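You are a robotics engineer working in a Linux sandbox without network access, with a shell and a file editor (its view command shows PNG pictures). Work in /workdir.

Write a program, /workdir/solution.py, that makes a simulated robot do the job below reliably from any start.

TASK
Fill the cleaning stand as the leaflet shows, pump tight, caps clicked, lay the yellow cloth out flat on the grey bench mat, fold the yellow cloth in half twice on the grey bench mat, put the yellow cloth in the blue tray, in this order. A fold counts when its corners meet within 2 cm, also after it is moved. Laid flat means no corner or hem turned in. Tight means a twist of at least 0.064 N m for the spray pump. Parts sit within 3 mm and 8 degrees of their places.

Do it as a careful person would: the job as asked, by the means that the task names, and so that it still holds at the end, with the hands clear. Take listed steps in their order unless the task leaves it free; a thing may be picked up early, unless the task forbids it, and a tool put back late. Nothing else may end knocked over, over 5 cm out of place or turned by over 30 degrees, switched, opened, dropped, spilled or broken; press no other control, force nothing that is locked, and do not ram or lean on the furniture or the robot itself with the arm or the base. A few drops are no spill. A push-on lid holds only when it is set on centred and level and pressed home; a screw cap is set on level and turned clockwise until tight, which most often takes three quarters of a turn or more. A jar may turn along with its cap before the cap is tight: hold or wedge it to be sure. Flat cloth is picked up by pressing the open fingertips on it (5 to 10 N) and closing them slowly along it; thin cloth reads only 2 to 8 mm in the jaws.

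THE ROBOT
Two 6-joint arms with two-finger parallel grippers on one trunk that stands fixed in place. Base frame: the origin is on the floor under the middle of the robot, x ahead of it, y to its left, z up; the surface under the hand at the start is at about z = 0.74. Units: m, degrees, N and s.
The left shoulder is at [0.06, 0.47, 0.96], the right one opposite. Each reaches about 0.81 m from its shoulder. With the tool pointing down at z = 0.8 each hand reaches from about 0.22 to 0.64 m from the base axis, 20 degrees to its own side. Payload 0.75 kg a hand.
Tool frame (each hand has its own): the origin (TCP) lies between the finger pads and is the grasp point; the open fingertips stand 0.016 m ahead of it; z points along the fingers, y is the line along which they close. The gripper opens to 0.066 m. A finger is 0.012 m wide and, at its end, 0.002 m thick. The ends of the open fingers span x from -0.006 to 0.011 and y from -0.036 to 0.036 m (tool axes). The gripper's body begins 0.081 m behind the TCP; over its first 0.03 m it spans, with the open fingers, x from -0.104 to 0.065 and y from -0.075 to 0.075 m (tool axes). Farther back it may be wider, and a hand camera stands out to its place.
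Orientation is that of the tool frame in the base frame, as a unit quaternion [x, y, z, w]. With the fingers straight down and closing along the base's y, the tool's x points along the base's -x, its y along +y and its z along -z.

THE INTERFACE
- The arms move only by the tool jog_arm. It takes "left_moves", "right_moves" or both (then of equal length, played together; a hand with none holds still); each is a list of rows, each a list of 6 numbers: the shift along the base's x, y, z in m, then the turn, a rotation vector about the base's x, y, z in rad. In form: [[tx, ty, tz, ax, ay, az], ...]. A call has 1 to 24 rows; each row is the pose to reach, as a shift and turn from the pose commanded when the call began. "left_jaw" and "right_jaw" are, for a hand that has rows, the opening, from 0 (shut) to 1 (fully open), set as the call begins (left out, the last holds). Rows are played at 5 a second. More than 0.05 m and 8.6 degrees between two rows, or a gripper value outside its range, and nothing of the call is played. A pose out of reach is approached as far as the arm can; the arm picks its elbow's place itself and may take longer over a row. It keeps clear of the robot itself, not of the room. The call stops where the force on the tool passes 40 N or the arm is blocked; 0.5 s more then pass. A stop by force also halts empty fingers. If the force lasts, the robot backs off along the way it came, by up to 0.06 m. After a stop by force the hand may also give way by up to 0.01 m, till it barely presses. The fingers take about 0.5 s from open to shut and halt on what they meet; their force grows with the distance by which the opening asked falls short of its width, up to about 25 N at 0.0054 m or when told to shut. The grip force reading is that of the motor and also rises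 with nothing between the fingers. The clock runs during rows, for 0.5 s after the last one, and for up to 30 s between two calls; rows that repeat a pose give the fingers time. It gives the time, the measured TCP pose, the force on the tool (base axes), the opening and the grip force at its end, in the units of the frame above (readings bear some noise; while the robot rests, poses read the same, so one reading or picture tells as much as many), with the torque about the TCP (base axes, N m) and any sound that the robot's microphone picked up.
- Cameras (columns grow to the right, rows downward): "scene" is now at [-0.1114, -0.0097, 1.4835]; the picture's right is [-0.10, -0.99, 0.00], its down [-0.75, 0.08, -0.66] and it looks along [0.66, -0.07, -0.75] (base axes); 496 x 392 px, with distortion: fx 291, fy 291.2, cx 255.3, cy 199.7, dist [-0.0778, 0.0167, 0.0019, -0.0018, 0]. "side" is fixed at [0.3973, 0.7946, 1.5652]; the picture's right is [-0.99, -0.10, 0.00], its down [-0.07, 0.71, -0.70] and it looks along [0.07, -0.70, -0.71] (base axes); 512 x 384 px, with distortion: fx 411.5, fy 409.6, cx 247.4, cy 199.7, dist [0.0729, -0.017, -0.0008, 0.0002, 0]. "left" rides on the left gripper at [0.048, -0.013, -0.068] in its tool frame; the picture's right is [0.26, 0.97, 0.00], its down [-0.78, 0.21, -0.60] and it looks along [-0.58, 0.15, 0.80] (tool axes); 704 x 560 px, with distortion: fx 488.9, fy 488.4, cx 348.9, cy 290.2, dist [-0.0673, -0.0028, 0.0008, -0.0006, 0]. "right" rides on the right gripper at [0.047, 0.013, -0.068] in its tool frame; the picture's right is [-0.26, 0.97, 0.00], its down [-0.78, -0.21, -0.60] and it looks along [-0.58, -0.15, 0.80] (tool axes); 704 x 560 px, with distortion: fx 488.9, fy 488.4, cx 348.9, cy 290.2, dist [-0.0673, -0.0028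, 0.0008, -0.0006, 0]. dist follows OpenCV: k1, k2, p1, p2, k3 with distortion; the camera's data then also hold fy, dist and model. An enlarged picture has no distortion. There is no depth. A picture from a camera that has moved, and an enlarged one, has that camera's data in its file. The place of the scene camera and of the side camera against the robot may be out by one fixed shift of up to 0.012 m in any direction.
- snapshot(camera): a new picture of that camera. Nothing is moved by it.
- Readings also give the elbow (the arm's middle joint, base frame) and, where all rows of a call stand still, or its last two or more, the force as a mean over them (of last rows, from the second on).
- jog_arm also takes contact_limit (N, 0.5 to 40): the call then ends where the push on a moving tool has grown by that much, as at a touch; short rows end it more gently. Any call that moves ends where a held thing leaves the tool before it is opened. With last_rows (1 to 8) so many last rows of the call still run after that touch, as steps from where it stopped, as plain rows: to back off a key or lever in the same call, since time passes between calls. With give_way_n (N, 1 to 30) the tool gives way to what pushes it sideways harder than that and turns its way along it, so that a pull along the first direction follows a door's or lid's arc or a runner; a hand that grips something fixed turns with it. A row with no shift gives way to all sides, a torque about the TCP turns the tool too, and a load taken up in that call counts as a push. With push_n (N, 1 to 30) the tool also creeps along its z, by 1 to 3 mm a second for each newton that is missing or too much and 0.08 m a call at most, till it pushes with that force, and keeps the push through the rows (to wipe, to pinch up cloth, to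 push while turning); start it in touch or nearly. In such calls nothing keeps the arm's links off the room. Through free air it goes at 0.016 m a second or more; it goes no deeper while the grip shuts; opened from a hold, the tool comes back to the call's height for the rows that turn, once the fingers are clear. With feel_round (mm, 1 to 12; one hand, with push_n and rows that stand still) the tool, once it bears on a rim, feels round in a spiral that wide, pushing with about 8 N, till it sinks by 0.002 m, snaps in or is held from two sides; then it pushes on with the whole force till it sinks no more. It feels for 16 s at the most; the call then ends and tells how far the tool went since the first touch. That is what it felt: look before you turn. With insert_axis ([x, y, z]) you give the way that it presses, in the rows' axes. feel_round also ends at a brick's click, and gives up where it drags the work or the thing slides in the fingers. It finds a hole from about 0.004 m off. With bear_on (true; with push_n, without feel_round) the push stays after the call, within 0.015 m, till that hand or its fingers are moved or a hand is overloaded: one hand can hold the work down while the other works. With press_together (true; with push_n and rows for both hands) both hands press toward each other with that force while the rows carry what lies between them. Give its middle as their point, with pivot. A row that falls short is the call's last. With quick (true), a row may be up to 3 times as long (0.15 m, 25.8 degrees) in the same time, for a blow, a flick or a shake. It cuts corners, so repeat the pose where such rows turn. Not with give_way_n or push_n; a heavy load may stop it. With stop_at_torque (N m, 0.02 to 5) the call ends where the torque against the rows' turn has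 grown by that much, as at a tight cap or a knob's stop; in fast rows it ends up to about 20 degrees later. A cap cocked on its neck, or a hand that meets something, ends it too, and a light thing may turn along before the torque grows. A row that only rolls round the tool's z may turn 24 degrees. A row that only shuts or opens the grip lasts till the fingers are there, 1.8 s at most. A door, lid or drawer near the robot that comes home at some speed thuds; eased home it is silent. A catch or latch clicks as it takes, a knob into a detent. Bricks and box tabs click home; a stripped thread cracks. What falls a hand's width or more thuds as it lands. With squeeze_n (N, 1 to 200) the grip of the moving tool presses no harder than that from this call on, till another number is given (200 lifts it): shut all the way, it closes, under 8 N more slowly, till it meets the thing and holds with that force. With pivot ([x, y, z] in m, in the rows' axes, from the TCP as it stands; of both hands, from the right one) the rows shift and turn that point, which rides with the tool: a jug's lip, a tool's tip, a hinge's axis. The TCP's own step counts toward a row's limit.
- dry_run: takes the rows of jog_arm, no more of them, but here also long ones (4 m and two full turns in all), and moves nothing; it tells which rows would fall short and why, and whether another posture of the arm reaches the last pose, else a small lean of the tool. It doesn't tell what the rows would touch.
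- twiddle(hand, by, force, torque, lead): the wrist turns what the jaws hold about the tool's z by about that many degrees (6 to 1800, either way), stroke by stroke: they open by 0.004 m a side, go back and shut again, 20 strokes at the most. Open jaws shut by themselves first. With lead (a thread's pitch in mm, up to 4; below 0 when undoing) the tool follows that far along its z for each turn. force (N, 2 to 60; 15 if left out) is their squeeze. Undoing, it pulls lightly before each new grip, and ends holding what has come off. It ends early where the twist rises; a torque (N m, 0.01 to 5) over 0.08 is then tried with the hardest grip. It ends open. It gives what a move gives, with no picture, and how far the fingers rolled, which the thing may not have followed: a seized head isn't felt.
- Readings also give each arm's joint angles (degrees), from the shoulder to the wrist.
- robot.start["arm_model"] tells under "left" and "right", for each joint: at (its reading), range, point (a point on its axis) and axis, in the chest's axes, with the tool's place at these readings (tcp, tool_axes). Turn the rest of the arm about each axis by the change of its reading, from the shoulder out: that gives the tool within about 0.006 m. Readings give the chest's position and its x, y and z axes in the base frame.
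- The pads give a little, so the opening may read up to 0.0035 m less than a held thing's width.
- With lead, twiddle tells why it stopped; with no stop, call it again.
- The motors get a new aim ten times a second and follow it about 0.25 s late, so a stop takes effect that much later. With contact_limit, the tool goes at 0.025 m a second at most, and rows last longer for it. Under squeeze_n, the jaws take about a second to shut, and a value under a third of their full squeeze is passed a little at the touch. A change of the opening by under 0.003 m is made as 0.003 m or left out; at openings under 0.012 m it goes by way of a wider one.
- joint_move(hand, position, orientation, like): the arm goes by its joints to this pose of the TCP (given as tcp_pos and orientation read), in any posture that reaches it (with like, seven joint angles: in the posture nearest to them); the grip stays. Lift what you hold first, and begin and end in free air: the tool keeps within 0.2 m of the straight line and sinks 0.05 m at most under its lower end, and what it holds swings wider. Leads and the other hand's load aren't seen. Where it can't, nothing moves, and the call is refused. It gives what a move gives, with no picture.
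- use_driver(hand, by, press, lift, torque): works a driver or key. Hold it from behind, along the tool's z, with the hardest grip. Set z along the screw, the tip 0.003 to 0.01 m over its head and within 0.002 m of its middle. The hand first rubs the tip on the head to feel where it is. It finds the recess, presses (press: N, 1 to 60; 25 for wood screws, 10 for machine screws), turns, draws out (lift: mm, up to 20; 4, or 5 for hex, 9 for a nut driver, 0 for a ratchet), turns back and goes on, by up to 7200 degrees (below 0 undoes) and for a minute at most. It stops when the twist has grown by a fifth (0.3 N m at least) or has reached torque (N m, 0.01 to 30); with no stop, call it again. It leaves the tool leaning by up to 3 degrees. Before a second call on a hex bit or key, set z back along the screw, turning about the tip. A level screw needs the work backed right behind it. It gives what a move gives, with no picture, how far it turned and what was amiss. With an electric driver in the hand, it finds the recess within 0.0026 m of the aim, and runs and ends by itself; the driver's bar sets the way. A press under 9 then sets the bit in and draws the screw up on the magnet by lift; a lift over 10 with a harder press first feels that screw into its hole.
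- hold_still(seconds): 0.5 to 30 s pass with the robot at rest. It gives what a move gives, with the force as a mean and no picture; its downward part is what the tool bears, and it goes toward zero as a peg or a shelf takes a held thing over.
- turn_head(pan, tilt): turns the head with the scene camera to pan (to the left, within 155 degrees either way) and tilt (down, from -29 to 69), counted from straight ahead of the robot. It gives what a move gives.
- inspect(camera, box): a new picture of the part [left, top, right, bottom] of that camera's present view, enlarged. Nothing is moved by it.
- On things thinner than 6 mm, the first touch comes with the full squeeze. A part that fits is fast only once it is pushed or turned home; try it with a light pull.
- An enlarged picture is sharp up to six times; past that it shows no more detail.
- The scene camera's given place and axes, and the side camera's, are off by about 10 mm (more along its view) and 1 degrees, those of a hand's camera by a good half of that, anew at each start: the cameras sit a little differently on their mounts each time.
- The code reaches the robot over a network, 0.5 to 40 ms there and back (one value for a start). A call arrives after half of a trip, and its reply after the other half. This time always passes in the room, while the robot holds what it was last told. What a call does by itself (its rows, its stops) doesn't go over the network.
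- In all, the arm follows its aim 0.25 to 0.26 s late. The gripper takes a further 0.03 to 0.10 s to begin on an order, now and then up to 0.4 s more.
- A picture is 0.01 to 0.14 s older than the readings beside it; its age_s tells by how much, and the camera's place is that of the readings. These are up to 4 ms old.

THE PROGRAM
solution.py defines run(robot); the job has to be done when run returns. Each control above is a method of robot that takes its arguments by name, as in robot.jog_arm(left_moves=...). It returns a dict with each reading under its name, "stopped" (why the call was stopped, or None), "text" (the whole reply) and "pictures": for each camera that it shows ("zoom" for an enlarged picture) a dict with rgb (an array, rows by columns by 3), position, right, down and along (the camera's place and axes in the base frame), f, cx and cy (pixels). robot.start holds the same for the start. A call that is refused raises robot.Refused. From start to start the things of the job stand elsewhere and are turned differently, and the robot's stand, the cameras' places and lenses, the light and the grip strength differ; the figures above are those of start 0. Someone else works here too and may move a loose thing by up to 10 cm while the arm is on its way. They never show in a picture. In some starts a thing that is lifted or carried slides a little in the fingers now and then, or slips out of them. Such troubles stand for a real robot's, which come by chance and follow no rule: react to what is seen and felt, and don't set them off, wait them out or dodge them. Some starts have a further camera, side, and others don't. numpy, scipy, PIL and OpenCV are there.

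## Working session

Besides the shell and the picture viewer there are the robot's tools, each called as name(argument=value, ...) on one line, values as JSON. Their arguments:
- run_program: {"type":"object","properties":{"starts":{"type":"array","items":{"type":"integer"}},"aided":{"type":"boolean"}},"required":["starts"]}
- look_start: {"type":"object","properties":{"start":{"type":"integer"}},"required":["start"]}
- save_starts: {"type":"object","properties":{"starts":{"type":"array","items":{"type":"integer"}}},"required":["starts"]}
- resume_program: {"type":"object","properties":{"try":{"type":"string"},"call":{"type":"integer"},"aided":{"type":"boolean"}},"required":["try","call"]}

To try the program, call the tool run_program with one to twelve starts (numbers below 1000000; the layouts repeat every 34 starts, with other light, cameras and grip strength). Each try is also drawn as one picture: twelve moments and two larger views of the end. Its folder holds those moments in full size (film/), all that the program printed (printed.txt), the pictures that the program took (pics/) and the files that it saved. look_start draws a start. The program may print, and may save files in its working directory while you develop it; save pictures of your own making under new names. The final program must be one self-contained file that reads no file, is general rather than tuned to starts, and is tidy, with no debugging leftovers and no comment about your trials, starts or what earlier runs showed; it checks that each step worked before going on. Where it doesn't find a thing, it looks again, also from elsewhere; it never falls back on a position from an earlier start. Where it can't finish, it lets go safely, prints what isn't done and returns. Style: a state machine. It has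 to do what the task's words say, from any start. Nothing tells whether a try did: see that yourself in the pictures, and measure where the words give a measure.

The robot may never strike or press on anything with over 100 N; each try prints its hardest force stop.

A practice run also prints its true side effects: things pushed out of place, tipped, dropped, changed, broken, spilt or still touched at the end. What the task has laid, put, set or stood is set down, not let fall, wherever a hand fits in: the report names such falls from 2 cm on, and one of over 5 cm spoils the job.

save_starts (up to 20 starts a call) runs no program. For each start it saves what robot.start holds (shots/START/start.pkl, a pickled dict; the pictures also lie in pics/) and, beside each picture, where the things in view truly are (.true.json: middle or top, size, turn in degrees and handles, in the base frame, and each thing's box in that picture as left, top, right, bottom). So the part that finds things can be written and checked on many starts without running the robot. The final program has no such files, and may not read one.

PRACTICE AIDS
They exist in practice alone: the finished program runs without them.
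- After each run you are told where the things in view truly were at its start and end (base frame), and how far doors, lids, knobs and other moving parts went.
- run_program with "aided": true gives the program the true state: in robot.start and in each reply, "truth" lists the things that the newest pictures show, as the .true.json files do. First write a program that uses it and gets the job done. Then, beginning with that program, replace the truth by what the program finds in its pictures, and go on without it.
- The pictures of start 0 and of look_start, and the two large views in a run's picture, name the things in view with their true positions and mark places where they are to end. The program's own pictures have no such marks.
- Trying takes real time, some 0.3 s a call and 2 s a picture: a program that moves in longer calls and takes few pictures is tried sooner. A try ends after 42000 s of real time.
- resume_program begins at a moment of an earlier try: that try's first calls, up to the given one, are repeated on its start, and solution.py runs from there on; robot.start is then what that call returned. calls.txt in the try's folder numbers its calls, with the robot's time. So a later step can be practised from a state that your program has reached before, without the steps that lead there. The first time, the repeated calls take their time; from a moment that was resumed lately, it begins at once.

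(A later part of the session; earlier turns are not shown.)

View /tmp/m.png

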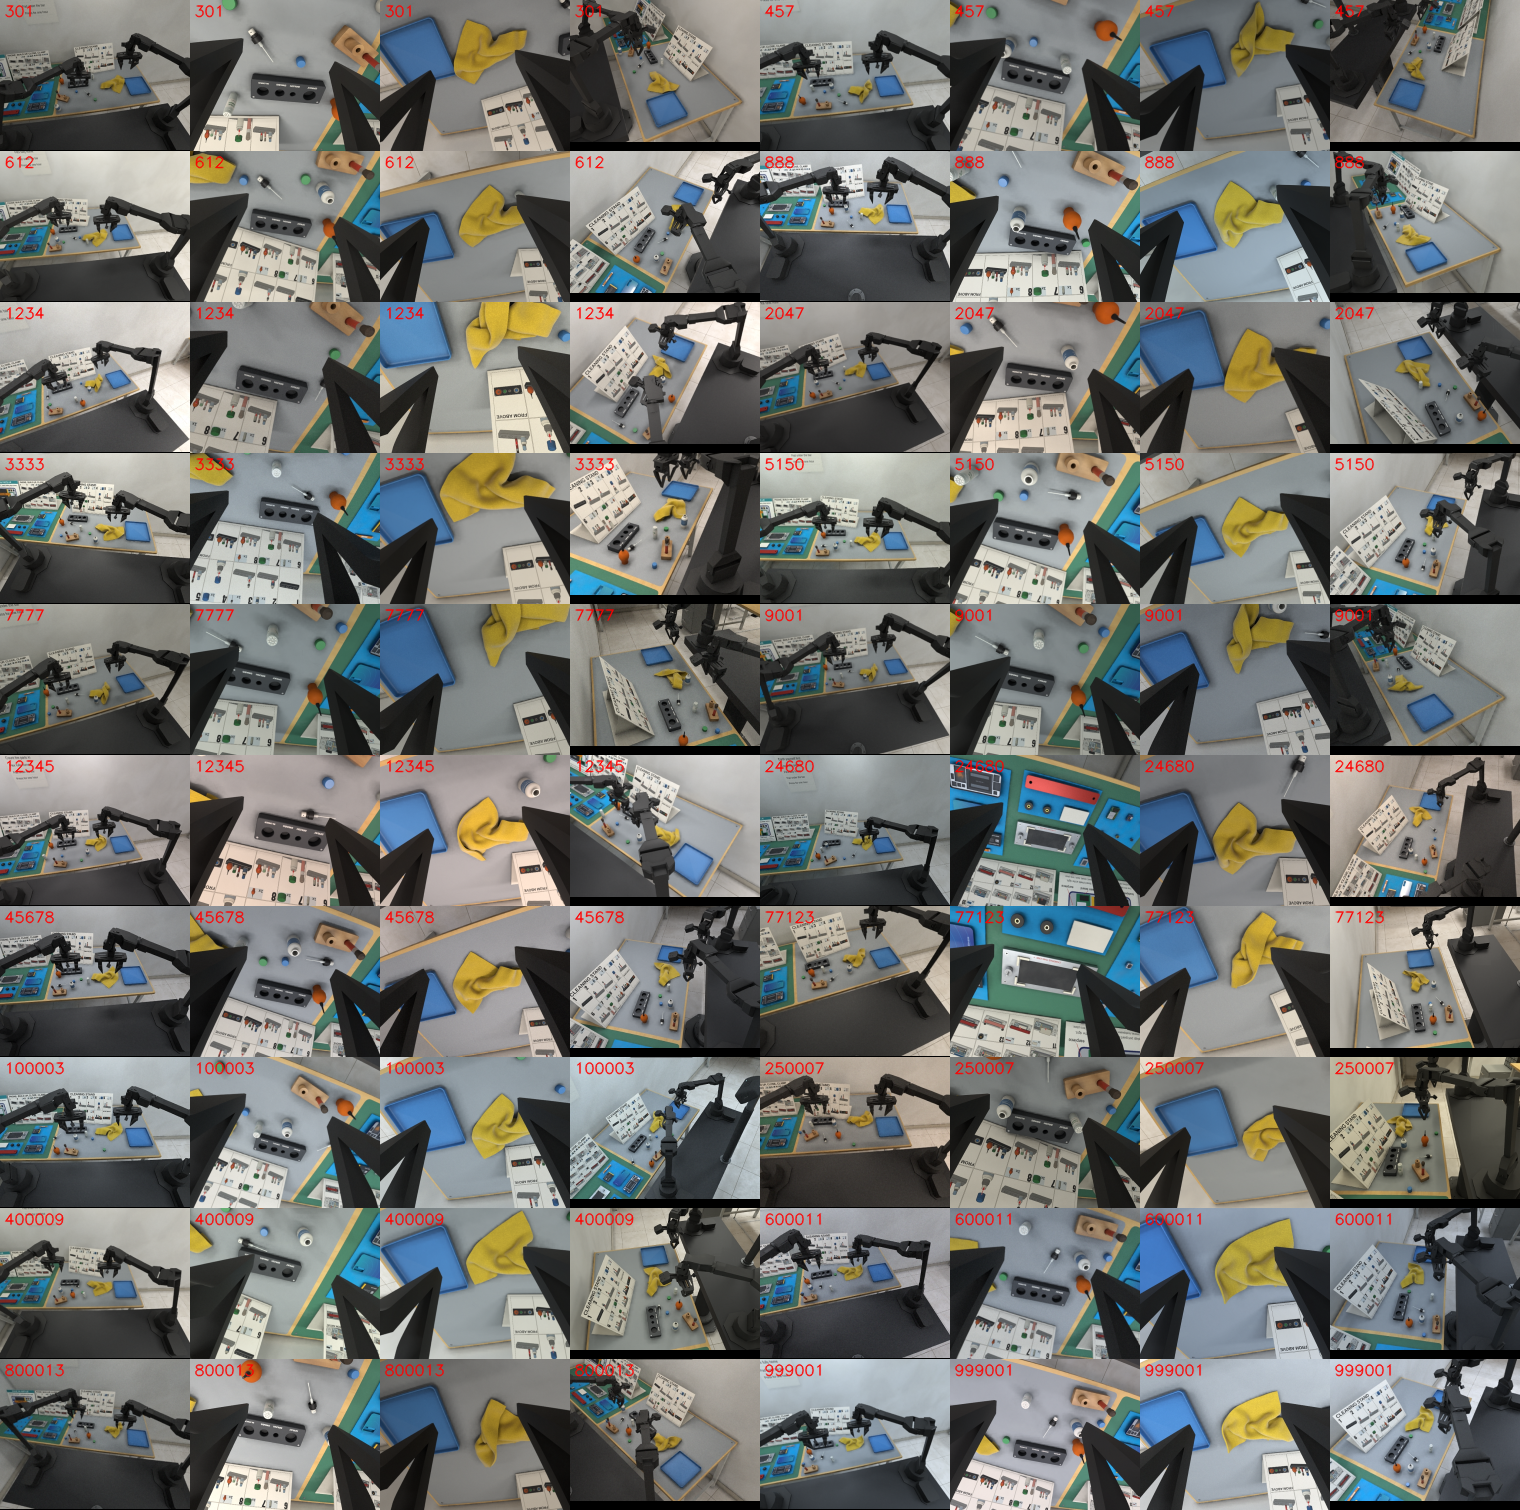

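```bash
cd /workdir; cat parts/p65_bench.py | cut -c1-170; grep -n "\.rgb" parts/*.py | cut -c1-160
```

```text
# ---------------------------------------------------------------- the bench

PARKED = {"left": Pose([0.22, 0.56, 1.05], tool_down(0)), "right": Pose([0.24, -0.52, 1.05], tool_down(0))}
# Viewpoints round the stand: x from the stand, y, z and the hand's yaw in degrees.
VIEWPOINTS = {"left": [(-0.20, 0.46, 0.97, -50), (-0.30, 0.34, 1.03, -80), (-0.26, 0.17, 0.96, -5),
                       (-0.08, 0.10, 0.96, 60), (-0.07, 0.34, 0.99, -55)],
              "right": [(-0.07, -0.12, 0.96, 40), (-0.08, -0.12, 1.08, 120), (-0.07, -0.30, 0.96, 120),
                        (-0.23, -0.30, 1.02, 30), (-0.29, -0.14, 0.98, 70)]}
IN_REACH = np.min([length((CELLS - SHOULDER[hand])[..., :2]) for hand in HANDS], 0) < 0.76


class Bench:
    """Where the things on the bench are, and how much room there is between them."""

    def __init__(self, cell):
        self.cell = cell
        self.things = {}
        self.mounted = set()
        self.glimpses = []  # pictures from a hand's camera that may show what has gone amiss
        self.mat = np.ones(CELLS.shape[:2], bool)
        self.heap = np.zeros(CELLS.shape[:2])

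    def survey(self):
        """Look round the stand with all cameras, calibrate them, and find everything."""
        cell = self.cell
        cell.call("turn_head", pan=3, tilt=50)
        wide = cell.view("scene")
        guess = search(*FIXTURES["stand"], [wide], find_mat([wide]))[2]
        if not guess:
            raise Trouble("the stand is not in sight")
        stand = at_height(guess.pose.p, TABLE + 0.03)
        views = [cell.view("scene", stand + [-0.1, 0, 0], 0.27), cell.view("scene", stand + [0.1, -0.04, 0.08], 0.22)]
        views += self.look_round(stand)
        support = cell.calibration.solve(views)
        if any(sum(count >= 12 for view, count in zip(views, support) if view.camera == camera) < least
               for camera, least in (("scene", 1), ("left", 3), ("right", 3))):
            raise Trouble("the cameras do not see enough of the same features")
        wide.pose = cell.calibration.camera_pose("scene", wide.basis)
        for view in views + [wide]:
            cell.hide_arms(view)
        self.mat = find_mat([wide])
        self.things = {"leaflet": find_leaflet(cell.calibration.landmarks, at_height(stand, TABLE), self.mat, wide)}
        views += self.overview()
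        for name in list(FIXTURES) + list(PARTS):
            if not self.locate(name, views) and name in ("stand", "tray"):
                raise Trouble(f"the {name} is not in sight")
        self.level()

    def level(self):
        """Correct all heights so that the upright things stand on the bench."""
        rise = np.median([thing.pose.p[2] - TABLE for name, thing in self.things.items()
                          if name not in ("leaflet", "post", "dust brush") and thing.pose.R[2, 2] > 0.9])
        self.cell.calibration.rise += rise
        for thing in self.things.values():
            thing.pose = thing.pose.shifted(-UP * rise)

    def look_round(self, target):
        """Pictures of a place from both hands' cameras, taken from all sides."""
        cell, views = self.cell, []
        for spots in zip(*VIEWPOINTS.values()):
            cell.move_both({hand: looking_at(hand, [np.clip(target[0], 0.47, 0.62) + x, y, z], yaw * DEG, target + [0.02, 0, 0.02])
                            for hand, (x, y, z, yaw) in zip(VIEWPOINTS, spots)}, 0.045, dict.fromkeys(HANDS, JAW_SPAN))
            views += [cell.view(hand) for hand in HANDS]
        cell.move_both(PARKED, 0.045)
        return views

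    def mat_point(self, ahead, right):
        """The point of the mat that far from its near left corner."""
        cells = CELLS[self.mat]
        return np.array([cells[:, 0].min() + ahead, cells[:, 1].max() - right, TABLE])

    def overview(self):
        """Enlarged pictures of the whole mat; they also tell where the cloth lies."""
        views = [self.cell.view("scene", self.mat_point(0.21, right), 0.2) for right in (0.14, 0.44, 0.72)]
        self.mark_cloth(views)
        return views

    def mark_cloth(self, views):
        cloth = ndimage.binary_opening(votes(views, CELLS, 8, 0, "yellow") > 0.4)
        self.heap = np.minimum(0.006 * cloth + ndimage.distance_transform_edt(cloth) * CELL, 0.055)

    def open_cells(self, but, margin):
        """The cells on the mat and within a margin round it on which no other thing is known to stand."""
        allowed = ndimage.binary_dilation(self.mat, iterations=round(margin / CELL)) & IN_REACH
        for name, thing in self.things.items():
            if name == "leaflet":
                local = thing.pose.local(CELLS)
                allowed &= (local[..., 2] > 0) | (np.abs(local[..., 1]) > LEAFLET.size[1] / 2)
            elif name != but and {name, but} - {"block", "post", "dust brush"}:
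                allowed &= ~ndimage.binary_fill_holes(thing.distance(CELLS + UP * 0.011) < 0.004)
        return allowed

    def others(self, *but):
        return [thing for name, thing in self.things.items() if name not in but]

    def locate(self, name, views, margin=0.016):
        """Search the views for a thing, in each way that it may rest; returns whether it was found."""
        shape, *rests = FIXTURES[name] if name in FIXTURES else (PARTS[name].shape, *PARTS[name].rests)
        allowed, matches = self.open_cells(name, margin), []
        for rest in rests:
            colour, edges, thing = search(shape, rest, views, allowed, self.others(name, "post"))
            if colour > 0.2 and edges > 0.33 or name == "tray" and colour > 0.4:
                matches.append((edges * colour ** 0.3, thing))
                if edges > 0.6:
                    break
        if not matches:
            self.things.pop(name, None)
            return False
        thing = self.things[name] = max(matches, key=lambda match: match[0])[1]
        if name == "dust brush" and "block" in self.things and "post" not in self.things:
            block = self.things["block"].pose.p
            self.things["post"] = Thing(POST, Pose(at_height(2 * block - thing.pose.p, TABLE), np.eye(3)))
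        return True

    def find_again(self, name):
        """Search for a thing round its last place; where it is hidden or found about there, it counts as unmoved."""
        known = self.things[name]
        found = self.locate(name, [self.cell.view("scene", known.pose.p, 0.25)])
        if not found or length(self.things[name].pose.p - known.pose.p) < 0.008:
            self.things[name] = known

    def forget(self, name):
        self.things.pop(name, None)
        self.mounted.discard(name)
        for rider in [rider for rider in self.mounted if MOUNTS[rider][0] == name]:
            self.forget(rider)

    def on_seat(self, name, seat, more_views=()):
        """The part, as the cameras see it on or about its seat, and the share of its edges that show."""
        views = list(more_views) + [self.cell.view("scene", seat.p + UP * 0.04, 0.07)]
        thing, others, axis = Thing(PARTS[name].shape, seat), self.others(name), seat.R[:, 2]
        take_best(thing, views, twists(np.outer(np.arange(-8 if name == "spray pump" else -2, 9) * MM, axis)), others)
        edges = fit_edges(thing, views, wobble(1 * MM, 1.5 * MM, 2.5 * DEG), others)
        if edges < 0.6:
            other, leans = Thing(thing.shape, seat), np.arange(-32, 33, 4)[:, None] * DEG
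            take_best(other, views, grid_of(twists(np.outer(np.arange(0, 26, 3) * MM, axis)), *(
                twists(turns=leans * way, about=axis * entry_of(name)) for way in np.eye(3)[:2])), others, 2 * MM)
            rival = fit_edges(other, views, wobble(2 * MM, 2 * MM, 3 * DEG), others)
            if rival > edges + 0.08:
                thing, edges = other, rival
        colour = colour_share(name, thing, views, others)
        note("  on seat", name, edges, colour)
        return thing, edges if edges > 0.7 or colour is None or colour > 0.15 else 0.0

    def seat(self, name):
        return seat_of(name, self.things[MOUNTS[name][0]])

    def has_seat(self, name):
        return MOUNTS[name][0] in self.mounted | {"stand"}

    def is_by_seat(self, name):
        thing = self.things[name]
        return self.has_seat(name) and not is_lying(thing) and length(thing.pose.p - self.seat(name).p) < 0.04

    def locate_on_seat(self, name, views):
        """Look whether a part is on its seat, be it ever so badly."""
        if not self.has_seat(name):
            return False
        thing, edges = self.on_seat(name, self.seat(name))
        if edges < 0.58 or (colour_share(name, thing, views, self.others()) or 0) < 0.25:
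            return False
        self.things[name] = thing
        if sits_right(name, thing, self.seat(name)):
            self.mounted.add(name)
        return True

    def refresh_fixtures(self, views):
        """Search for the stand and the block where they no longer show; what they bear goes along with them."""
        for name, riders in (("stand", self.mounted), ("block", {"post"})):
            known = self.things.get(name)
            if known and fit_edges(Thing(known.shape, known.pose), views, table_freedom(known, 2 * MM), self.others(name)) < 0.4:
                riders = {rider: self.things.pop(rider) for rider in riders & self.things.keys()}
                self.locate(name, views)
                move = self.things.setdefault(name, known).pose * known.pose.inverse()
                note("  fixture", name, known.pose.offset_to(self.things[name].pose) * 1e3)
                self.things.update({rider: Thing(thing.shape, move * thing.pose) for rider, thing in riders.items()})

    def refresh(self, more_views=()):
        """Check that the things are where they were, and search for those that are not."""
        views, self.glimpses = self.overview() + self.glimpses + list(more_views), []
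        self.refresh_fixtures(views)
        for name in PARTS:
            if name in self.things:
                thing, others = Thing(PARTS[name].shape, self.things[name].pose), self.others(name)
                share = colour_share(name, thing, views, others)
                if share is not None and share < 0.3 and fit_edges(thing, views, table_freedom(thing, 2 * MM), others) < 0.45:
                    note("  gone", name, share)
                    self.forget(name)
        for name in MOUNTS:
            if name not in self.things and not self.locate_on_seat(name, views):
                self.locate(name, views, 0.05 if len(views) > 3 else 0.016)

    def room(self, points, ignore=()):
        """How far each of the points keeps from the things and the robot's body."""
        heap = cell_values(self.heap, points) * ("cloth" not in ignore)
        room = np.where(heap > 0, np.maximum(points[:, 2] - TABLE - heap, 0.004), 1.0)
        room = np.minimum(room, length(np.maximum(points[:, ::2] - PLATFORM_EDGE, 0)))
        for name, thing in self.things.items():
            if name not in ignore:
                room = np.minimum(room, thing.distance(points))
        return room

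    def arm_room(self, hand, pose, width, ignore=()):
        """How far the arm keeps from everything; the fingers may come nearer than the rest, and reach the table."""
        points = arm_skin(hand, pose, width)
        fingers, rest = points[:len(FINGER_SKIN)], points[len(FINGER_SKIN):]
        if "leaflet" in self.things:
            rest = rest[(rest[:, 2] < TABLE + 0.18) | (self.things["leaflet"].distance(rest) < 0.05)]
        room = min(self.room(fingers, ignore).min(), 3 * (fingers[:, 2].min() - TABLE) + 0.008)
        return min(room, self.room(rest, ignore).min() - 0.006, rest[:, 2].min() - TABLE - 0.01) if len(rest) else room


parts/p00_base.py:149:        self.rgb, self.camera, self.basis, self.pose = picture["rgb"], camera, basis, pose
parts/p00_base.py:154:        self.size = np.array(self.rgb.shape[1::-1])
parts/p00_base.py:155:        self.hidden = np.zeros(self.rgb.shape[:2], bool)
parts/p30_calib.py:133:        keys, descriptors = sift.detectAndCompute(view.rgb, cv2.erode(free, np.ones((13, 13), np.uint8)))
parts/p31_fingers.py:11:        bright = cv2.GaussianBlur(np.max([v.rgb.mean(2) for v in views], 0).astype(np.float32), (0, 0), 0.8)
parts/p50_shapes.py:175:        tone = cv2.GaussianBlur(np.sqrt(view.rgb.astype(np.float32) + 12), (0, 0), blur)
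parts/p60_see.py:25:        rgb = cv2.GaussianBlur(view.rgb.astype(np.float32), (0, 0), 0.8)
```

```bash
cd /workdir/dev; cat > t_cl.py <<'E'
"""cloth phase timeline, compact"""
import sys,re,glob
for d in sorted(glob.glob(f'/workdir/runs/{sys.argv[1]}_start*')):
    if len(sys.argv)>2 and d.split('start')[1] not in sys.argv[2:]: continue
    out=[]
    for l in open(d+'/notes.txt').read().replace('\n ',' ').split('\n'):
        m=re.match(r'\[(\d+) (\d+)s\] +(.*)',l)
        if not m: continue
        n,t,x=m.groups(); x=re.sub(' +',' ',x.replace('np.float64','').replace('array',''))
        if x.startswith('STATE'):
            s=x.split()[1]
            if s in('spread','fold','unfold','stow','review_stand'): out.append(f'{s}@{n}' + (f'({t}s)' if s!='spread' else ''))
        elif x.startswith('TRUE judge'):
            q=re.search(r'open ([\d.]+).*\[([^\]]*)\]$',x); out.append('<%s>'%(q.group(1)))
        elif x.startswith('gaps'): out.append(x)
        elif x.startswith('Trouble') or x.startswith('no plan') or x.startswith('Not done') or 'job is done' in x: out.append('!'+x[:70])
    print('==',d.split('/')[-1],' '.join(out)[:2500])
E
python3 t_cl.py 036 86 136 147 180 212 229 243 250
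```

```text
== 036_start136 review_stand@248(300s) <0.35> spread@254 <0.99> fold@286(356s) <0.52> gaps [ 0. 7.5 11.5] fold@322(411s) <0.27> gaps [ 0. 19.] unfold@357(454s) <0.34> spread@381 <0.39> spread@416 <0.6> spread@447 <0.57> spread@481 <0.79> spread@516 <1.0> spread@548 <1.0> spread@578 <1.0> spread@611 <1.0> fold@642(884s) <0.52> gaps [ 0. 11.5 11.5] fold@678(939s) !Trouble in fold: the fingers have caught one layer only. !Not done: fold the cloth again, put the cloth in the tray.
== 036_start147 review_stand@267(349s) <0.24> spread@273 <0.48> spread@291 <0.83> spread@323 !Trouble in spread: the move was stopped: a pose was out of reach. !Trouble in recover: the move was stopped: stopped in row 8 (right hand <0.87> spread@351 <0.99> fold@381(524s) <0.51> gaps [ 0. 8.5 14.43] fold@417(578s) <0.27> gaps [ 0. 19.5] unfold@451(622s) <0.42> spread@472 <0.73> spread@504 <1.0> fold@535(750s) <0.52> gaps [ 0. 4.5 12. ] fold@571(799s) !Trouble in fold: the fingers have caught one layer only. <0.51> gaps [0. 3.5 3.01] fold@601(851s) !Trouble in fold: the fingers have caught one layer only. <0.52> gaps [0. 1.5 1. ] fold@631(904s) <0.3> gaps [ 0. 42.11] stow@665(943s) <0.28> gaps [ 0. 29.46] !Not done: make the cloth's corners meet.
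== 036_start180 !Trouble in tighten: the fingers did not get round the spray pump. !Trouble in tighten: the stroke was cut short. review_stand@284(352s) <0.24> spread@290 <0.47> spread@308 <0.85> spread@340 <1.0> fold@371(482s) <0.51> gaps [ 0. 5.5 15.58] fold@407(537s) <0.28> gaps [ 0. 38.] unfold@441(581s) <0.53> spread@462 <0.36> spread@496 <0.62> spread@527 <0.77> spread@559 <0.76> spread@586 <0.71> spread@617 <1.0> fold@649(902s) <0.52> gaps [ 0. 12.44 15.34] fold@687(954s) <0.28> gaps [ 0. 37.5] stow@721(997s) <0.28> gaps [ 0. 38.5] !Not done: make the cloth's corners meet.
== 036_start212 !Trouble in fetch: no grip on the swab tube is within reach. !Trouble in fetch: no grip on the swab tube is within reach. !Trouble in fetch: no grip on the swab tube is within reach. review_stand@323(366s) <0.35> spread@329 <0.33> spread@348 <0.93> spread@376 <1.0> fold@407(496s) <0.53> gaps [ 0. 5. 11.] fold@443(546s) <0.28> gaps [ 0. 22.5] unfold@477(592s) <0.48> spread@498 <1.0> fold@530(686s) <0.52> gaps [ 0. 9. 11.] fold@566(742s) <0.27> gaps [ 0. 18.] stow@600(787s) <0.27> gaps [ 0. 19.55] !The job is done.
== 036_start229 review_stand@281(371s) <0.25> spread@287 <0.42> spread@323 <0.8> spread@354 <1.0> fold@384(523s) <0.53> spread@416 <0.49> spread@447 <0.48> spread@479 <0.32> spread@499 <0.42> spread@530 <0.73> spread@563 <0.71> spread@596 <1.0> fold@626(918s) <0.47> !Not done: lay the cloth out flat, fold the cloth, fold the cloth again
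== 036_start243 !Trouble in mount: the dust blower needs another grip. review_stand@292(343s) <0.31> spread@298 <0.33> spread@333 <0.42> spread@367 <0.97> fold@400(499s) <0.52> gaps [ 0. 9.5 11. ] fold@436(552s) <0.27> gaps [ 0. 24.] unfold@470(592s) !Trouble in unfold: the move was stopped: stopped in row 3 (right hand) <0.27> gaps [ 0. 24.] unfold@491(620s) <0.46> spread@512 <0.7> spread@543 <0.99> fold@575(747s) <0.52> gaps [ 0. 7.54 13.5 ] fold@611(802s) <0.28> gaps [ 0. 22.04] stow@645(841s) <0.27> gaps [ 0. 18.16] !The job is done.
== 036_start250 review_stand@264(312s) <0.36> spread@270 <0.99> fold@300(360s) <0.51> gaps [ 0. 4. 10.5] fold@338(419s) <0.28> gaps [ 0. 19.5] unfold@372(458s) !Trouble in unfold: the cloth has slipped out of the fingers. <0.27> gaps [ 0. 17.] stow@390(486s) <0.27> gaps [ 0. 25.04] unfold@417(521s) !Trouble in unfold: the cloth has slipped out of the fingers. <0.27> gaps [ 0. 24.22] unfold@437(550s) <0.38> spread@458 <0.89> spread@489 <1.0> fold@520(687s) <0.51> gaps [ 0. 4.5 10.5] fold@556(740s) <0.27> gaps [ 0. 15.5] stow@590(779s) <0.27> gaps [ 0. 14.7] !The job is done.
== 036_start86 review_stand@269(326s) <0.37> spread@275 <0.39> spread@313 <0.37> spread@346 <0.42> spread@365 <0.42> spread@398 <0.99> fold@429(588s) <0.52> gaps [0. 2. 3.5] fold@465(641s) !Trouble in fold: the fingers have caught one layer only. <0.52> gaps [0. 3. 5.] fold@496(689s) <0.28> gaps [ 0. 33.86] unfold@531(735s) <0.44> spread@552 <0.73> spread@585 <1.0> fold@618(873s) <0.52> gaps [0. 5.5 6.5] fold@654(928s) !Trouble in fold: the move was stopped: a pose was out of reach. !Not done: fold the cloth again, put the cloth in the tray.
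```

```bash
cd /workdir/dev; cat t_ev.py; python3 t_ev.py 036
```

```text
"""fold geometry from events.pkl: t_ev.py RUN.."""
import sys,glob,pickle
from dv import *
np.set_printoptions(precision=0,suppress=True,linewidth=240)
def events(d):
    try: f=open(d+'/events.pkl','rb')
    except OSError: return []
    E=[]
    while True:
        try: E.append(pickle.load(f))
        except EOFError: return E
def folds(run):
    for d in sorted(glob.glob(f'/workdir/runs/{run}_start*')):
        cur=None
        for e in events(d):
            if e['tag']=='corners': cur=dict(dir=d.split('/')[-1],corners=e,ends=[],layers=e['folds'])
            elif cur is not None:
                if e['tag']=='ends': cur['ends'].append(e)
                else: cur[e['tag']]=e
                if e['tag']=='judge':
                    if 'folded' in cur: yield cur
                    cur=None
def spread(C): return length((C[:,None]-C[None])[...,:2]).max()*1e3
if __name__=='__main__':
  FF=[r for run in sys.argv[1:] for r in folds(run)]
  for r in FF:
    if r['layers']!=1: continue
    c0,cf,cj=r['corners']['C'],r['folded']['C'],r['judge']['C']; seen=r['corners']['data']
    H=[int(length((c0-c)[:,:2]).argmin()) for c in seen]; rest=[i for i in range(4) if i not in H]; Ly=[rest[int(length(c0[rest]-c0[i]).argmin())] for i in H]
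    bias=seen-c0[H]; bias[:,2]=0; ends=r['folded']['ends']; al=unit(ends[1]-ends[0]); way=np.cross(al,UP); F=np.array([al,way])*1e3
    f=lambda v:(v@F.T).ravel(); T=np.array([r['folded']['tips'][h][0] for h in HANDS]); fl=np.array([r['folded']['flap'][h] for h in HANDS])*1e3
    rel=(cj[H]-T+bias)@F.T; rel[:,0]+=fl[:,1]; rel[:,1]-=fl[:,0]
    st=''.join('HS'[int(r['taken']['C'][i][2]-r['taken']['tips'][h][0][2]>0.012)] for h,i in zip(HANDS,H))
    print(r['dir'][9:],r['judge']['n'],st,'F1 top-ly',f(cj[H]-cj[Ly]),'d',length((cj[H]-cj[Ly])[:,:2])*1e3,'sighterr',f(ends-r['ends'][-1]['C'][Ly]-bias),'lymv',f(r['ends'][-1]['C'][Ly]-r['ends'][0]['C'][Ly]),f(cf[Ly]-r['ends'][-1]['C'][Ly]),f(cj[Ly]-cf[Ly]),'c-tip',rel.ravel(),'flap',fl[:,0],'z',cj[H,2]*1e3-740)
  for r in FF:
    if r['layers']!=2: continue
    c0,cf,cj=r['corners']['C'],r['folded']['C'],r['judge']['C']; seen=r['corners']['data'][1]
    o=np.argsort(length((c0-seen)[:,:2])); O,I=sorted(o[:2],key=lambda i:c0[i,2]); B,T=sorted(o[2:],key=lambda i:c0[i,2])
    ends=r['folded']['ends']; al=unit(ends[1]-ends[0]); way=np.cross(UP,al); F=np.array([way,al])*1e3; f=lambda v:F@v
    bias=f(seen)-np.array([min(f(c0[O])[0],f(c0[I])[0]),max(f(c0[O])[1],f(c0[I])[1])]); cl=r['ends'][-1]['C']
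    serr=f(ends[1])-bias-np.maximum(f(cl[B]),f(cl[T])); tip=r['folded']['tips']['right'][0]; fl=np.array(r['folded']['flap']['right'])*1e3
    print(r['dir'][9:],r['judge']['n'],'F2 I-O0',f(c0[I]-c0[O]),'T-B0',f(c0[T]-c0[B]),'w',np.array(list(r['taken']['w'].values()))*1e3,'bias',bias,'sighterr',serr,'Bmv',f(cl[B]-r['ends'][0]['C'][B]),f(cf[B]-cl[B]),f(cj[B]-cf[B]),'after-B: T',f(cj[T]-cj[B]),'I',f(cj[I]-cj[B]),'O',f(cj[O]-cj[B]),'I,O-tip-flap',f(cj[I]-tip)+bias-[fl[0],-fl[1]],f(cj[O]-tip)+bias-[fl[0],-fl[1]],'max %.0f'%spread(cj))
136 318 HH F1 top-ly [11. -6.  6. -1.] d [13.  6.] sighterr [ 3.  0.  6. -2.] lymv [ 0. -1. -0.  1.] [2. 2. 1. 1.] [-1. -0.  0.  0.] c-tip [-1.  0. -9. -3.] flap [36. 36.] z [10. 10.]
136 674 SH F1 top-ly [15.  4. 11. -3.] d [16. 11.] sighterr [ 2.  4.  5. -2.] lymv [-1. -7.  0.  5.] [-0. -1.  1.  2.] [0. 0. 0. 0.] c-tip [ 5.  1. -2. -6.] flap [37. 36.] z [15. 10.]
147 413 HH F1 top-ly [11.  6.  7. -1.] d [13.  7.] sighterr [ 2.  2.  5. -1.] lymv [-0. -9.  2.  6.] [ 1. -3. -2.  9.] [0. 0. 0. 0.] c-tip [-2. -0. -9.  1.] flap [36. 36.] z [12. 11.]
147 567 SH F1 top-ly [10. -4.  4.  0.] d [11.  4.] sighterr [2. 3. 1. 2.] lymv [-8. 17.  2. 19.] [-0. -1. -1.  2.] [0. 0. 0. 0.] c-tip [-1. -5. -7. -8.] flap [35. 35.] z [18. 11.]
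180 403 HH F1 top-ly [13.  7.  5.  1.] d [15.  5.] sighterr [ 2.  2.  3. -1.] lymv [-0. -1.  0.  1.] [-0. -1.  1.  2.] [0. 0. 0. 2.] c-tip [ 3.  6. -6. -2.] flap [35. 37.] z [14. 12.]
180 683 HS F1 top-ly [14.  4.  8. -6.] d [15. 10.] sighterr [ 1.  7.  1. -1.] lymv [  1. -10.   2.   6.] [-0. -3.  1.  6.] [0. 1. 0. 0.] c-tip [ 2. -0. -1. -5.] flap [34. 37.] z [14. 15.]
212 439 HH F1 top-ly [11. -4.  3. -2.] d [12.  4.] sighterr [ 5. -1.  1. -4.] lymv [ 0. -4.  1.  3.] [ 0.  0. -0.  2.] [0. 0. 0. 0.] c-tip [-2. -2. -5. -4.] flap [36. 35.] z [12.  8.]
212 562 HH F1 top-ly [12. -3.  8. -3.] d [12.  9.] sighterr [ 3. -1.  4. -3.] lymv [ 1. -1.  0.  1.] [0. 0. 0. 1.] [-1.  0.  0.  0.] c-tip [-2. -1. -6. -6.] flap [34. 36.] z [10.  7.]
229 416 HH F1 top-ly [26. -1. 27. 15.] d [26. 30.] sighterr [ 3.  5. 27. 15.] lymv [0. 0. 0. 0.] [0. 0. 0. 0.] [ 1. -0. -0. -1.] c-tip [ 8.  2. -4. -4.] flap [34. 35.] z [ 9. 16.]
229 658 HH F1 top-ly [18. 14. 14. 22.] d [23. 26.] sighterr [ 3. 22. 14. 24.] lymv [ 1. -3.  0.  0.] [0. 0. 0. 0.] [ 0.  0.  1. -0.] c-tip [ 3. -4. -5. -8.] flap [35. 37.] z [23. 13.]
243 432 HH F1 top-ly [11. -2.  8. -5.] d [11.  9.] sighterr [ 3. -2.  5.  1.] lymv [-0. -3.  1.  1.] [-0. -2.  0.  2.] [0. 0. 0. 0.] c-tip [ -2.  -0.  -7. -12.] flap [35. 36.] z [15.  8.]
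243 607 HH F1 top-ly [11. -1.  7. -9.] d [11. 11.] sighterr [ 1.  2.  4. -1.] lymv [ -0. -11.   2.   9.] [-0. -4.  0. 12.] [0. 0. 0. 0.] c-tip [-1. -5. -7. -4.] flap [35. 36.] z [10.  9.]
250 334 HS F1 top-ly [10.  3.  4. -4.] d [10.  6.] sighterr [ 2.  1.  1. -3.] lymv [-0. -4.  0.  1.] [0. 0. 0. 1.] [0. 0. 0. 0.] c-tip [ 0.  2. -8. -7.] flap [36. 35.] z [11. 14.]
250 552 HH F1 top-ly [ 8.  2.  3. -1.] d [8. 3.] sighterr [ 1.  3. -1. -6.] lymv [-0. -3.  0.  1.] [ 0.  0. -2.  6.] [-0. -1.  0.  0.] c-tip [-0. -0. -7.  5.] flap [35. 37.] z [11.  8.]
86 461 HH F1 top-ly [  1. -13.  -2.   1.] d [13.  2.] sighterr [-3.  3.  0.  1.] lymv [0. 0. 0. 0.] [4. 7. 0. 0.] [ 0.  0.  1. -0.] c-tip [-2. -5. -9. -7.] flap [34. 35.] z [13.  9.]
86 650 HH F1 top-ly [ 7. -9.  4. -3.] d [11.  5.] sighterr [ 0. -1.  5.  1.] lymv [ 1. -0.  0.  0.] [-0. -1.  0.  0.] [-1.  0.  1. -0.] c-tip [ -2.  -7.  -9. -11.] flap [36. 35.] z [9. 8.]
136 355 F2 I-O0 [11. -6.] T-B0 [ 6. -1.] w [8. 7.] bias [ 7. -4.] sighterr [ 5. -2.] Bmv [-4.  0.] [0. 0.] [0. 0.] after-B: T [ 6. -3.] I [19. -5.] O [4. 3.] I,O-tip-flap [-1. -6.] [-16.   2.] max 20
147 449 F2 I-O0 [11.  6.] T-B0 [ 7. -1.] w [6. 6.] bias [ 2. -1.] sighterr [ 7. -1.] Bmv [0. 1.] [0. 0.] [0. 0.] after-B: T [ 5. -1.] I [19.  3.] O [ 5. -4.] I,O-tip-flap [-3. -1.] [-17.  -7.] max 19
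147 663 F2 I-O0 [-1. -3.] T-B0 [-1. -1.] w [8. 7.] bias [ 3. -0.] sighterr [  4. -31.] Bmv [-8.  2.] [0. 0.] [-1.  0.] after-B: T [-3. -1.] I [ 34. -44.] O [ 13. -35.] I,O-tip-flap [ 20. -17.] [-1. -8.] max 57
180 439 F2 I-O0 [13.  6.] T-B0 [5. 1.] w [6. 6.] bias [-1.  2.] sighterr [-28.  -1.] Bmv [-8.  1.] [0. 0.] [-1.  0.] after-B: T [5. 2.] I [-23.   2.] O [-35.  -6.] I,O-tip-flap [-9. -1.] [-21. -10.] max 41
180 719 F2 I-O0 [14.  3.] T-B0 [ 7. -7.] w [8. 6.] bias [-3.  1.] sighterr [-25.   1.] Bmv [-4. -1.] [0. 0.] [0. 0.] after-B: T [ 8. -7.] I [-18.   4.] O [-24.   4.] I,O-tip-flap [-10.  -1.] [-16.  -1.] max 34
212 475 F2 I-O0 [11. -4.] T-B0 [ 3. -2.] w [9. 7.] bias [ 4. -3.] sighterr [1. 1.] Bmv [-6. -1.] [0. 0.] [0. 1.] after-B: T [ 2. -0.] I [12. -3.] O [-9.  4.] I,O-tip-flap [ 1. -8.] [-19.  -1.] max 22
212 598 F2 I-O0 [12. -4.] T-B0 [ 8. -3.] w [6. 7.] bias [ 3. -2.] sighterr [ 0. -3.] Bmv [-4.  0.] [0. 0.] [0. 0.] after-B: T [ 8. -1.] I [17. -3.] O [ 1. -2.] I,O-tip-flap [-1. -6.] [-16.  -5.] max 17
243 468 F2 I-O0 [11. -3.] T-B0 [ 8. -6.] w [7. 6.] bias [-3.  2.] sighterr [ 4. -3.] Bmv [-1.  0.] [0. 0.] [0. 0.] after-B: T [ 6. -5.] I [23. -5.] O [5. 1.] I,O-tip-flap [ 4. -7.] [-14.  -1.] max 23
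243 643 F2 I-O0 [11. -2.] T-B0 [  6. -10.] w [10.  6.] bias [-6.  1.] sighterr [4. 0.] Bmv [-1. -1.] [0. 0.] [0. 0.] after-B: T [  8. -10.] I [13.  4.] O [-4.  3.] I,O-tip-flap [-9. -1.] [-26.  -1.] max 18
250 370 F2 I-O0 [10.  3.] T-B0 [ 4. -4.] w [7. 7.] bias [-0. -1.] sighterr [ 7. -4.] Bmv [-4.  0.] [ 1. -0.] [0. 0.] after-B: T [ 4. -5.] I [19. -2.] O [ 4. -0.] I,O-tip-flap [ 0. -2.] [-15.  -0.] max 19
250 588 F2 I-O0 [8. 2.] T-B0 [ 3. -1.] w [10.  7.] bias [-1. -0.] sighterr [ 1. -1.] Bmv [-0. -1.] [0. 0.] [0. 1.] after-B: T [ 4. -1.] I [12. -1.] O [-4.  1.] I,O-tip-flap [-1. -2.] [-17.   0.] max 16
86 529 F2 I-O0 [-4. -9.] T-B0 [-3. -2.] w [6. 6.] bias [-5.  4.] sighterr [ 1. -3.] Bmv [-7.  0.] [0. 0.] [0. 0.] after-B: T [-6. -2.] I [ 18. -17.] O [-13.  -7.] I,O-tip-flap [  7. -16.] [-24.  -7.] max 32
```

```bash
cd /workdir/dev; cat e_probe.py e_common.py e19.py | cut -c1-220; python3 t_ev.py 028
```

```text
def cloth_truth(tag):
    t=TAP.truth.get('yellow cloth')
    if not t: return
    C=np.array(t['own_corners']); D=length(C[:,None]-C[None])
    note('  TRUE',tag,'open',t['lies_open'],'top',t['top_z'],(C*1e3).ravel().round().astype(int),'d01 12 23 30 02 13',(D[[0,1,2,3,0,1],[1,2,3,0,2,3]]*1e3).round().astype(int))
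def probe(tag,name=None):
    c,b=JOB.cell,JOB.bench
    if tag=='survey':
        v=np.r_[c.calibration.values,c.calibration.rise]; note('  rise',v[30]*1e3); pickle.dump(v,open('cal.pkl','wb')); save(b)
        note('  found',[(n[-6:],((t.point(t.shape.height/2)-TAP.truth[n]['centre'])*1e3).round(1).tolist()) for n,t in b.things.items() if n in TAP.truth and n in PARTS],'missing',set(PARTS)-set(b.things))
    elif tag=='error':
        if not isinstance(name,Trouble): note('BUG',traceback.format_exc()[-600:])
    elif tag=='twist':
        T=TAP.last['left_wrist_torque']; a=c.arms['left']; lag=(a.aim-a.q)[5]/DEG
        c.view('scene',b.things['spray bottle'].point(0.06),0.07); p,bo=TAP.truth.get('spray pump'),TAP.truth.get('spray bottle')
        if p and bo: note('  TRUE twist Tz',T[2],'lag %.2f'%lag,'pump',p['yaw'],'bottle',bo['yaw'],'rel',(p['yaw']-bo['yaw']+180)%360-180,'z',p['centre'][2],bo['centre'][2],'tilt',p['tilt'],bo['tilt'])
    elif tag=='mounted':
        save(b)
        if TAP.truth: note('  TRUE',name,tru(name),tru(MOUNTS[name][0]))
    else:
        F=JOB.folder; ev=dict(tag=tag,n=TAP.n,folds=JOB.folds_made,tips={h:(F.tip(h).p,F.tip(h).R) for h in HANDS},w={h:a.width for h,a in c.arms.items()})
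        if tag=='folded': ev.update(ends=name[1],flap={h:(p.flap,p.beside) for h,p in name[0].items()})
        elif name is not None: ev['data']=np.array(name)
        if tag=='judge': save(b)
        elif tag=='released':
            for h in HANDS:
                if length(c.arms[h].pose.p-PARKED[h].p)>0.05: c.view(h)
        elif tag in ('folded','stack up','stack down','hang') and TAP.truth:
            tips=[a.pose.p for h,a in c.arms.items() if h in F.holding]
            pts=np.array(tips+[np.array(p) for p in TAP.truth['yellow cloth']['own_corners']]+[at_height(p,TABLE) for p in tips])
            c.view('scene',pts,0.05)
        t=TAP.truth.get('yellow cloth') if TAP.truth else None
        if t: ev['C']=np.array(t['own_corners'])
        if tag in ('judge','laid','hang','stack up','stack down'): cloth_truth(tag)
        pickle.dump(ev,open('events.pkl','ab'))
import os
S=int(os.getcwd().split('start')[-1])
def rep(c,h,tag='',goal=None):
    a=c.arms[h]; m=(goal or a.pose).offset_to(a.pose)
    note(tag,'p',a.pose.p*1e3,'err',m[:3]*1e3,m[3:]/DEG,'lag',(a.aim-a.q)/DEG,'F',TAP.last.get(h+'_contact_force'),'T',TAP.last.get(h+'_wrist_torque'),'w',a.width)
def begin(robot):
    c=Cell(robot); b=Bench(c)
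    for h in HANDS: c.anchor(h,PARKED[h])
    b.survey(); v=c.calibration.values
    note('cal',v[:6]/DEG,v[6:9]/MM,v[12:18]/DEG,v[18:21]/MM,v[24:27]/MM,v[27:]/DEG)
    pickle.dump(v,open('cal.pkl','wb')); save(b)
    for n,t in b.things.items():
        if n in robot.truth and n in PARTS: note('found',n,(t.point(t.shape.height/2)-robot.truth[n]['centre'])*1e3)
    note('missing',set(PARTS)-set(b.things))
    return c,b
def save(b):
    os.makedirs('state',exist_ok=True)
    pickle.dump(dict(things={n:(t.pose.p,t.pose.R) for n,t in b.things.items()},mounted=b.mounted,mat=b.mat,heap=b.heap,cal=b.cell.calibration.values),open('state/%04d.pkl'%TAP.n,'wb'))
def shape_of(n): return PARTS[n].shape if n in PARTS else FIXTURES[n][0] if n in FIXTURES else POST if n=='post' else LEAFLET
def restore(b,f):
    d=pickle.load(open(f,'rb')); b.things={n:Thing(shape_of(n),Pose(*v)) for n,v in d['things'].items()}; b.mounted=d['mounted']; b.mat=d['mat']; b.heap=d['heap']
    if b.cell: b.cell.calibration.values[:]=d['cal']
def tru(n):
    t=TAP.truth.get(n); return t and (t['centre'],t['tilt'],t['yaw'],t['foot_top_z'])
exec(open('/workdir/dev/e_res.py').read())
import json
def exp(robot):
    num=int(os.getcwd().split('/')[-1][:3]); run,n,folds,cap=json.load(open('/workdir/dev/resumes.json'))[str(num)]
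    J=resumed(robot,run,n); J.folds_made=folds; t0=TAP.t; J.resume=J.survey=J.judge_cloth
    J.fastened={n for a,n in STEPS}; finish=J.finish
    def last():
        if J.cloth_done==4 and not J.tries['unfold',None]: J.may_try('unfold'); return J.unfold
        return finish()
    J.finish=last
    may=J.may_try; J.may_try=lambda a,n=None: may(a,n) and TAP.t-t0<cap
    J.run()
144 345 HH F1 top-ly [11.  1.  7. -4.] d [11.  8.] sighterr [ 4. -1.  3. -3.] lymv [-0. -3.  0.  2.] [-0. -1.  0.  1.] [0. 0. 0. 0.] c-tip [-3. -3. -7. -2.] flap [35. 36.] z [11.  8.]
146 415 HS F1 top-ly [19. 11. 11. -6.] d [22. 13.] sighterr [ 1.  2.  0. -1.] lymv [-0. -7.  1.  4.] [-0. -1. -1.  3.] [-1.  0.  0.  1.] c-tip [ 6.  3. -2. -7.] flap [35. 35.] z [14. 15.]
173 385 SS F1 top-ly [17. 12.  6. -6.] d [21.  8.] sighterr [ 3. -1.  2. -4.] lymv [-0. -5.  1.  4.] [0. 0. 0. 0.] [0. 0. 0. 0.] c-tip [ 5. 10. -7. -7.] flap [35. 36.] z [13. 17.]
195 711 HH F1 top-ly [15.  3. 10. -4.] d [15. 11.] sighterr [1. 2. 4. 1.] lymv [-0. -2.  0.  0.] [0. 0. 0. 1.] [0. 0. 0. 0.] c-tip [ 3. -0. -3. -7.] flap [34. 36.] z [11. 10.]
45 416 HH F1 top-ly [13.  3.  4. -3.] d [13.  5.] sighterr [-0. -1.  3. -2.] lymv [-0. -2.  0.  2.] [-0. -1.  1.  1.] [-1.  0.  0.  0.] c-tip [ 0. -1. -8. -6.] flap [36. 37.] z [14. 10.]
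52 572 HH F1 top-ly [15.  9.  7. -1.] d [17.  7.] sighterr [-2.  4.  4.  6.] lymv [-1. -2.  0.  1.] [2. 2. 0. 1.] [-1. -1.  0.  0.] c-tip [  6.   3.  -6. -10.] flap [35. 35.] z [ 8. 14.]
52 698 HH F1 top-ly [18.  9.  1. -3.] d [21.  4.] sighterr [-1.  3.  2.  3.] lymv [-1. -2.  0.  1.] [0. 1. 0. 0.] [0. 0. 0. 0.] c-tip [  7.   5. -12. -11.] flap [36. 35.] z [ 7. 11.]
69 429 HH F1 top-ly [12.  4. 10. -5.] d [13. 11.] sighterr [1. 1. 8. 1.] lymv [ 0. -6. -0.  4.] [ 0. -1.  1.  2.] [ 0.  0. -0.  2.] c-tip [ 1. -2. -6. -5.] flap [35. 35.] z [9. 9.]
84 417 SH F1 top-ly [19. 15. 11. -6.] d [24. 12.] sighterr [ 1.  2.  4. -1.] lymv [ 1. -8.  1.  8.] [-0. -2.  0.  2.] [0. 1. 0. 0.] c-tip [ 5. 10. -4. -7.] flap [35. 36.] z [11.  9.]
84 717 SS F1 top-ly [ 20.   5.  14. -12.] d [21. 18.] sighterr [ 2.  2.  6. -1.] lymv [ 0. -4.  1.  4.] [ 0. -2.  1.  1.] [-0.  1. -0.  1.] c-tip [  6.  -2.  -1. -13.] flap [36. 35.] z [17.  7.]
98 374 SH F1 top-ly [13.  0.  7. -5.] d [13.  9.] sighterr [-1.  4.  3. -0.] lymv [-0. -2.  0.  3.] [ 1. -1.  1.  1.] [0. 0. 0. 0.] c-tip [ 4. -7. -7. -9.] flap [35. 36.] z [15. 10.]
98 668 HH F1 top-ly [13.  3.  6. -4.] d [13.  7.] sighterr [ 0. -1.  2.  1.] lymv [ 0. -2. -0.  4.] [ 0.  0. -0.  1.] [0. 0. 0. 0.] c-tip [ 3.  0. -6. -8.] flap [35. 35.] z [10.  9.]
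144 378 F2 I-O0 [11.  0.] T-B0 [ 7. -4.] w [10.  8.] bias [ 3. -1.] sighterr [-0. -7.] Bmv [-2.  0.] [0. 0.] [0. 0.] after-B: T [ 7. -5.] I [ 6. -9.] O [-10.  -9.] I,O-tip-flap [-9. -7.] [-25.  -7.] max 17
146 498 F2 I-O0 [15. 10.] T-B0 [10. -8.] w [7. 6.] bias [-0.  1.] sighterr [-0. -1.] Bmv [-4.  1.] [0. 0.] [0. 0.] after-B: T [11. -8.] I [13. -2.] O [ 2. -6.] I,O-tip-flap [-5. -4.] [-15.  -8.] max 14
173 416 F2 I-O0 [17. 13.] T-B0 [ 6. -6.] w [8. 9.] bias [-4. -0.] sighterr [ 3. -3.] Bmv [0. 0.] [0. 0.] [0. 0.] after-B: T [ 9. -5.] I [8. 4.] O [ 6. -9.] I,O-tip-flap [-12.   2.] [-15. -11.] max 13
45 447 F2 I-O0 [13.  2.] T-B0 [ 4. -3.] w [4. 6.] bias [3. 0.] sighterr [-0. -3.] Bmv [-2.  3.] [0. 0.] [0. 0.] after-B: T [ 1. -3.] I [-7. -2.] O [-24.  -3.] I,O-tip-flap [-19.  -2.] [-36.  -3.] max 25
69 460 F2 I-O0 [12.  3.] T-B0 [10. -6.] w [11.  6.] bias [ 6. -0.] sighterr [ 1. -2.] Bmv [-2.  0.] [0. 0.] [0. 0.] after-B: T [ 9. -4.] I [10.  0.] O [-1. -2.] I,O-tip-flap [-10.  -1.] [-21.  -4.] max 11
84 500 F2 I-O0 [ 6. 17.] T-B0 [ 6. -5.] w [9. 6.] bias [3. 0.] sighterr [ 2. -4.] Bmv [-3.  4.] [0. 0.] [0. 0.] after-B: T [ 7. -4.] I [3. 2.] O [-12. -15.] I,O-tip-flap [-16.   2.] [-31. -15.] max 23
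98 405 F2 I-O0 [13. -0.] T-B0 [ 7. -6.] w [6. 9.] bias [1. 1.] sighterr [  3. -10.] Bmv [-6.  7.] [0. 0.] [0. 0.] after-B: T [ 7. -6.] I [ 3. -7.] O [-11.  -8.] I,O-tip-flap [-15.  -1.] [-29.  -2.] max 17
98 699 F2 I-O0 [13.  3.] T-B0 [ 6. -4.] w [6. 9.] bias [1. 1.] sighterr [ 2. -3.] Bmv [-5.  3.] [0. 0.] [0. 0.] after-B: T [ 6. -5.] I [1. 2.] O [-16.  -6.] I,O-tip-flap [-17.   2.] [-34.  -6.] max 22
```

```bash
cd /workdir/dev; python3 tn.py 036_229 384 416 'FOLD|corner|ends|flaps|TRUE|SHAPE'; python3 tn.py 036_229 626 660 'FOLD|corner|ends|flaps|TRUE|SHAPE'; ls ../runs/036_start229/img | awk -F. '$1>=384 && $1<=416' | tr '\n' ' '; cat t_sg2.py | head -40
```

```text
[384 523s] TRUE judge open 1.0 top 0.748 [ 276 -392 743 274 -100 743 571 -93 743 571 -391 743] d01 12 23 30 02 13 [292 297 298 295 420 416]
[384 523s] SHAPE [289.57 290.9 294.14 293.76] [409.87 416.24] fill 1.022 area 0.969 [(0.9), (0.9), (0.9), (0.8)]
[384 523s] FOLD 1 [[ 0.29 -0.22 0.74] [ 0.58 -0.31 0.74]]
[387 530s] corner 2 [-1.16 3.77 0. ]
[387 530s] corner 2 [-1.94 -0.71 0. ]
[395 548s] flaps {'left': ((33.745366785104885), (16.438685123946993), 4.0), 'right': ((35.39753998417664), (-16.688385014844215), 3.7)}
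[401 560s] ends 4 [[-2.09 6.88] [19.03 28.28]]
[405 561s] ends 4 [[-0.58 -1.73] [ 2.06 1.83]]
[416 576s] TRUE judge open 0.53 top 0.765 [ 607 -282 756 322 -217 749 296 -212 743 584 -262 743] d01 12 23 30 02 13 [292 27 292 33 319 266]
[416 576s] SHAPE [145.08 322.31 118.44 300.52] [333.28 342.12] fill 1.088 area 0.494 [(0.1), (0.6), (1.0), (1.0)]
[626 918s] TRUE judge open 1.0 top 0.751 [ 277 -391 743 271 -98 743 564 -85 743 570 -380 751] d01 12 23 30 02 13 [293 293 295 293 420 411]
[626 918s] SHAPE [292.13 295.29 294.39 289.74] [411.5 416.86] fill 1.011 area 0.963 [(0.9), (0.9), (1.0), (1.0)]
[626 918s] FOLD 1 [[ 0.29 -0.22 0.74] [ 0.58 -0.31 0.74]]
[629 924s] corner 2 [-2.26 3.6 0. ]
[629 924s] corner 2 [-1.73 -0.07 0. ]
[637 943s] flaps {'left': ((34.60500645992505), (15.720731350643142), 4.0), 'right': ((36.76463440484397), (-16.62136397374786), 5.3)}
[643 955s] ends 4 [[-0.41 17.94] [ 1.97 2.84]]
[647 957s] ends 4 [[ 3.22 10.8 ] [-3.26 -4.7 ]]
[658 971s] TRUE judge open 0.47 top 0.767 [ 586 -314 753 319 -193 763 308 -173 743 582 -288 744] d01 12 23 30 02 13 [293 30 297 28 312 280]
[658 971s] SHAPE [126.38 309.05 116.63 296.05] [324.34 327.53] fill 1.067 area 0.435 [(0.3), (0.2), (0.5), (0.4)]
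0384.png 0386.png 0387.png 0399.png 0400.png 0401.png 0403.png 0404.png 0405.png 0407.png 0412.png 0413.png 0415.png 0416.png """right-camera-only sighting of the lying end in fold 2"""
from t_ev import *
for run in sys.argv[1:]:
  for r in folds(run):
    if r['layers']!=2: continue
    R=Run(r['dir']); c0=r['corners']['C']; seen=r['corners']['data'][1]
    o=np.argsort(length((c0-seen)[:,:2])); O,I=sorted(o[:2],key=lambda i:c0[i,2]); B,T=sorted(o[2:],key=lambda i:c0[i,2])
    ends=r['folded']['ends']; al=unit(ends[1]-ends[0]); way=np.cross(UP,al); F=np.array([way,al]); f=lambda v:F@v
    bias=f(seen)-np.array([min(f(c0[O])[0],f(c0[I])[0]),max(f(c0[O])[1],f(c0[I])[1])]); out=[]
    for e in r['ends'][:4]:
        C=e['C']; tru=np.maximum(f(C[B]),f(C[T]))+bias; g=at_height(tru@F,TABLE+0.008); ou=Outline(masked(R,e['n']),2)
        a=ou.hem_offset(g,way,-al,0.03,0.06); b=ou.hem_offset(g,al,-way,0.03,0.12)
        out.append(' '.join('  -(  )' if x is None else '%3.0f(%2.0f)'%(x[0]*1e3,x[1]*1e3) for x in (a,b))+' mv%3.0f%3.0f'%tuple(f(r['folded']['C'][B]-C[B])*1e3))
    print(r['dir'][:3],r['dir'][9:].rjust(3),' | '.join(out))
```

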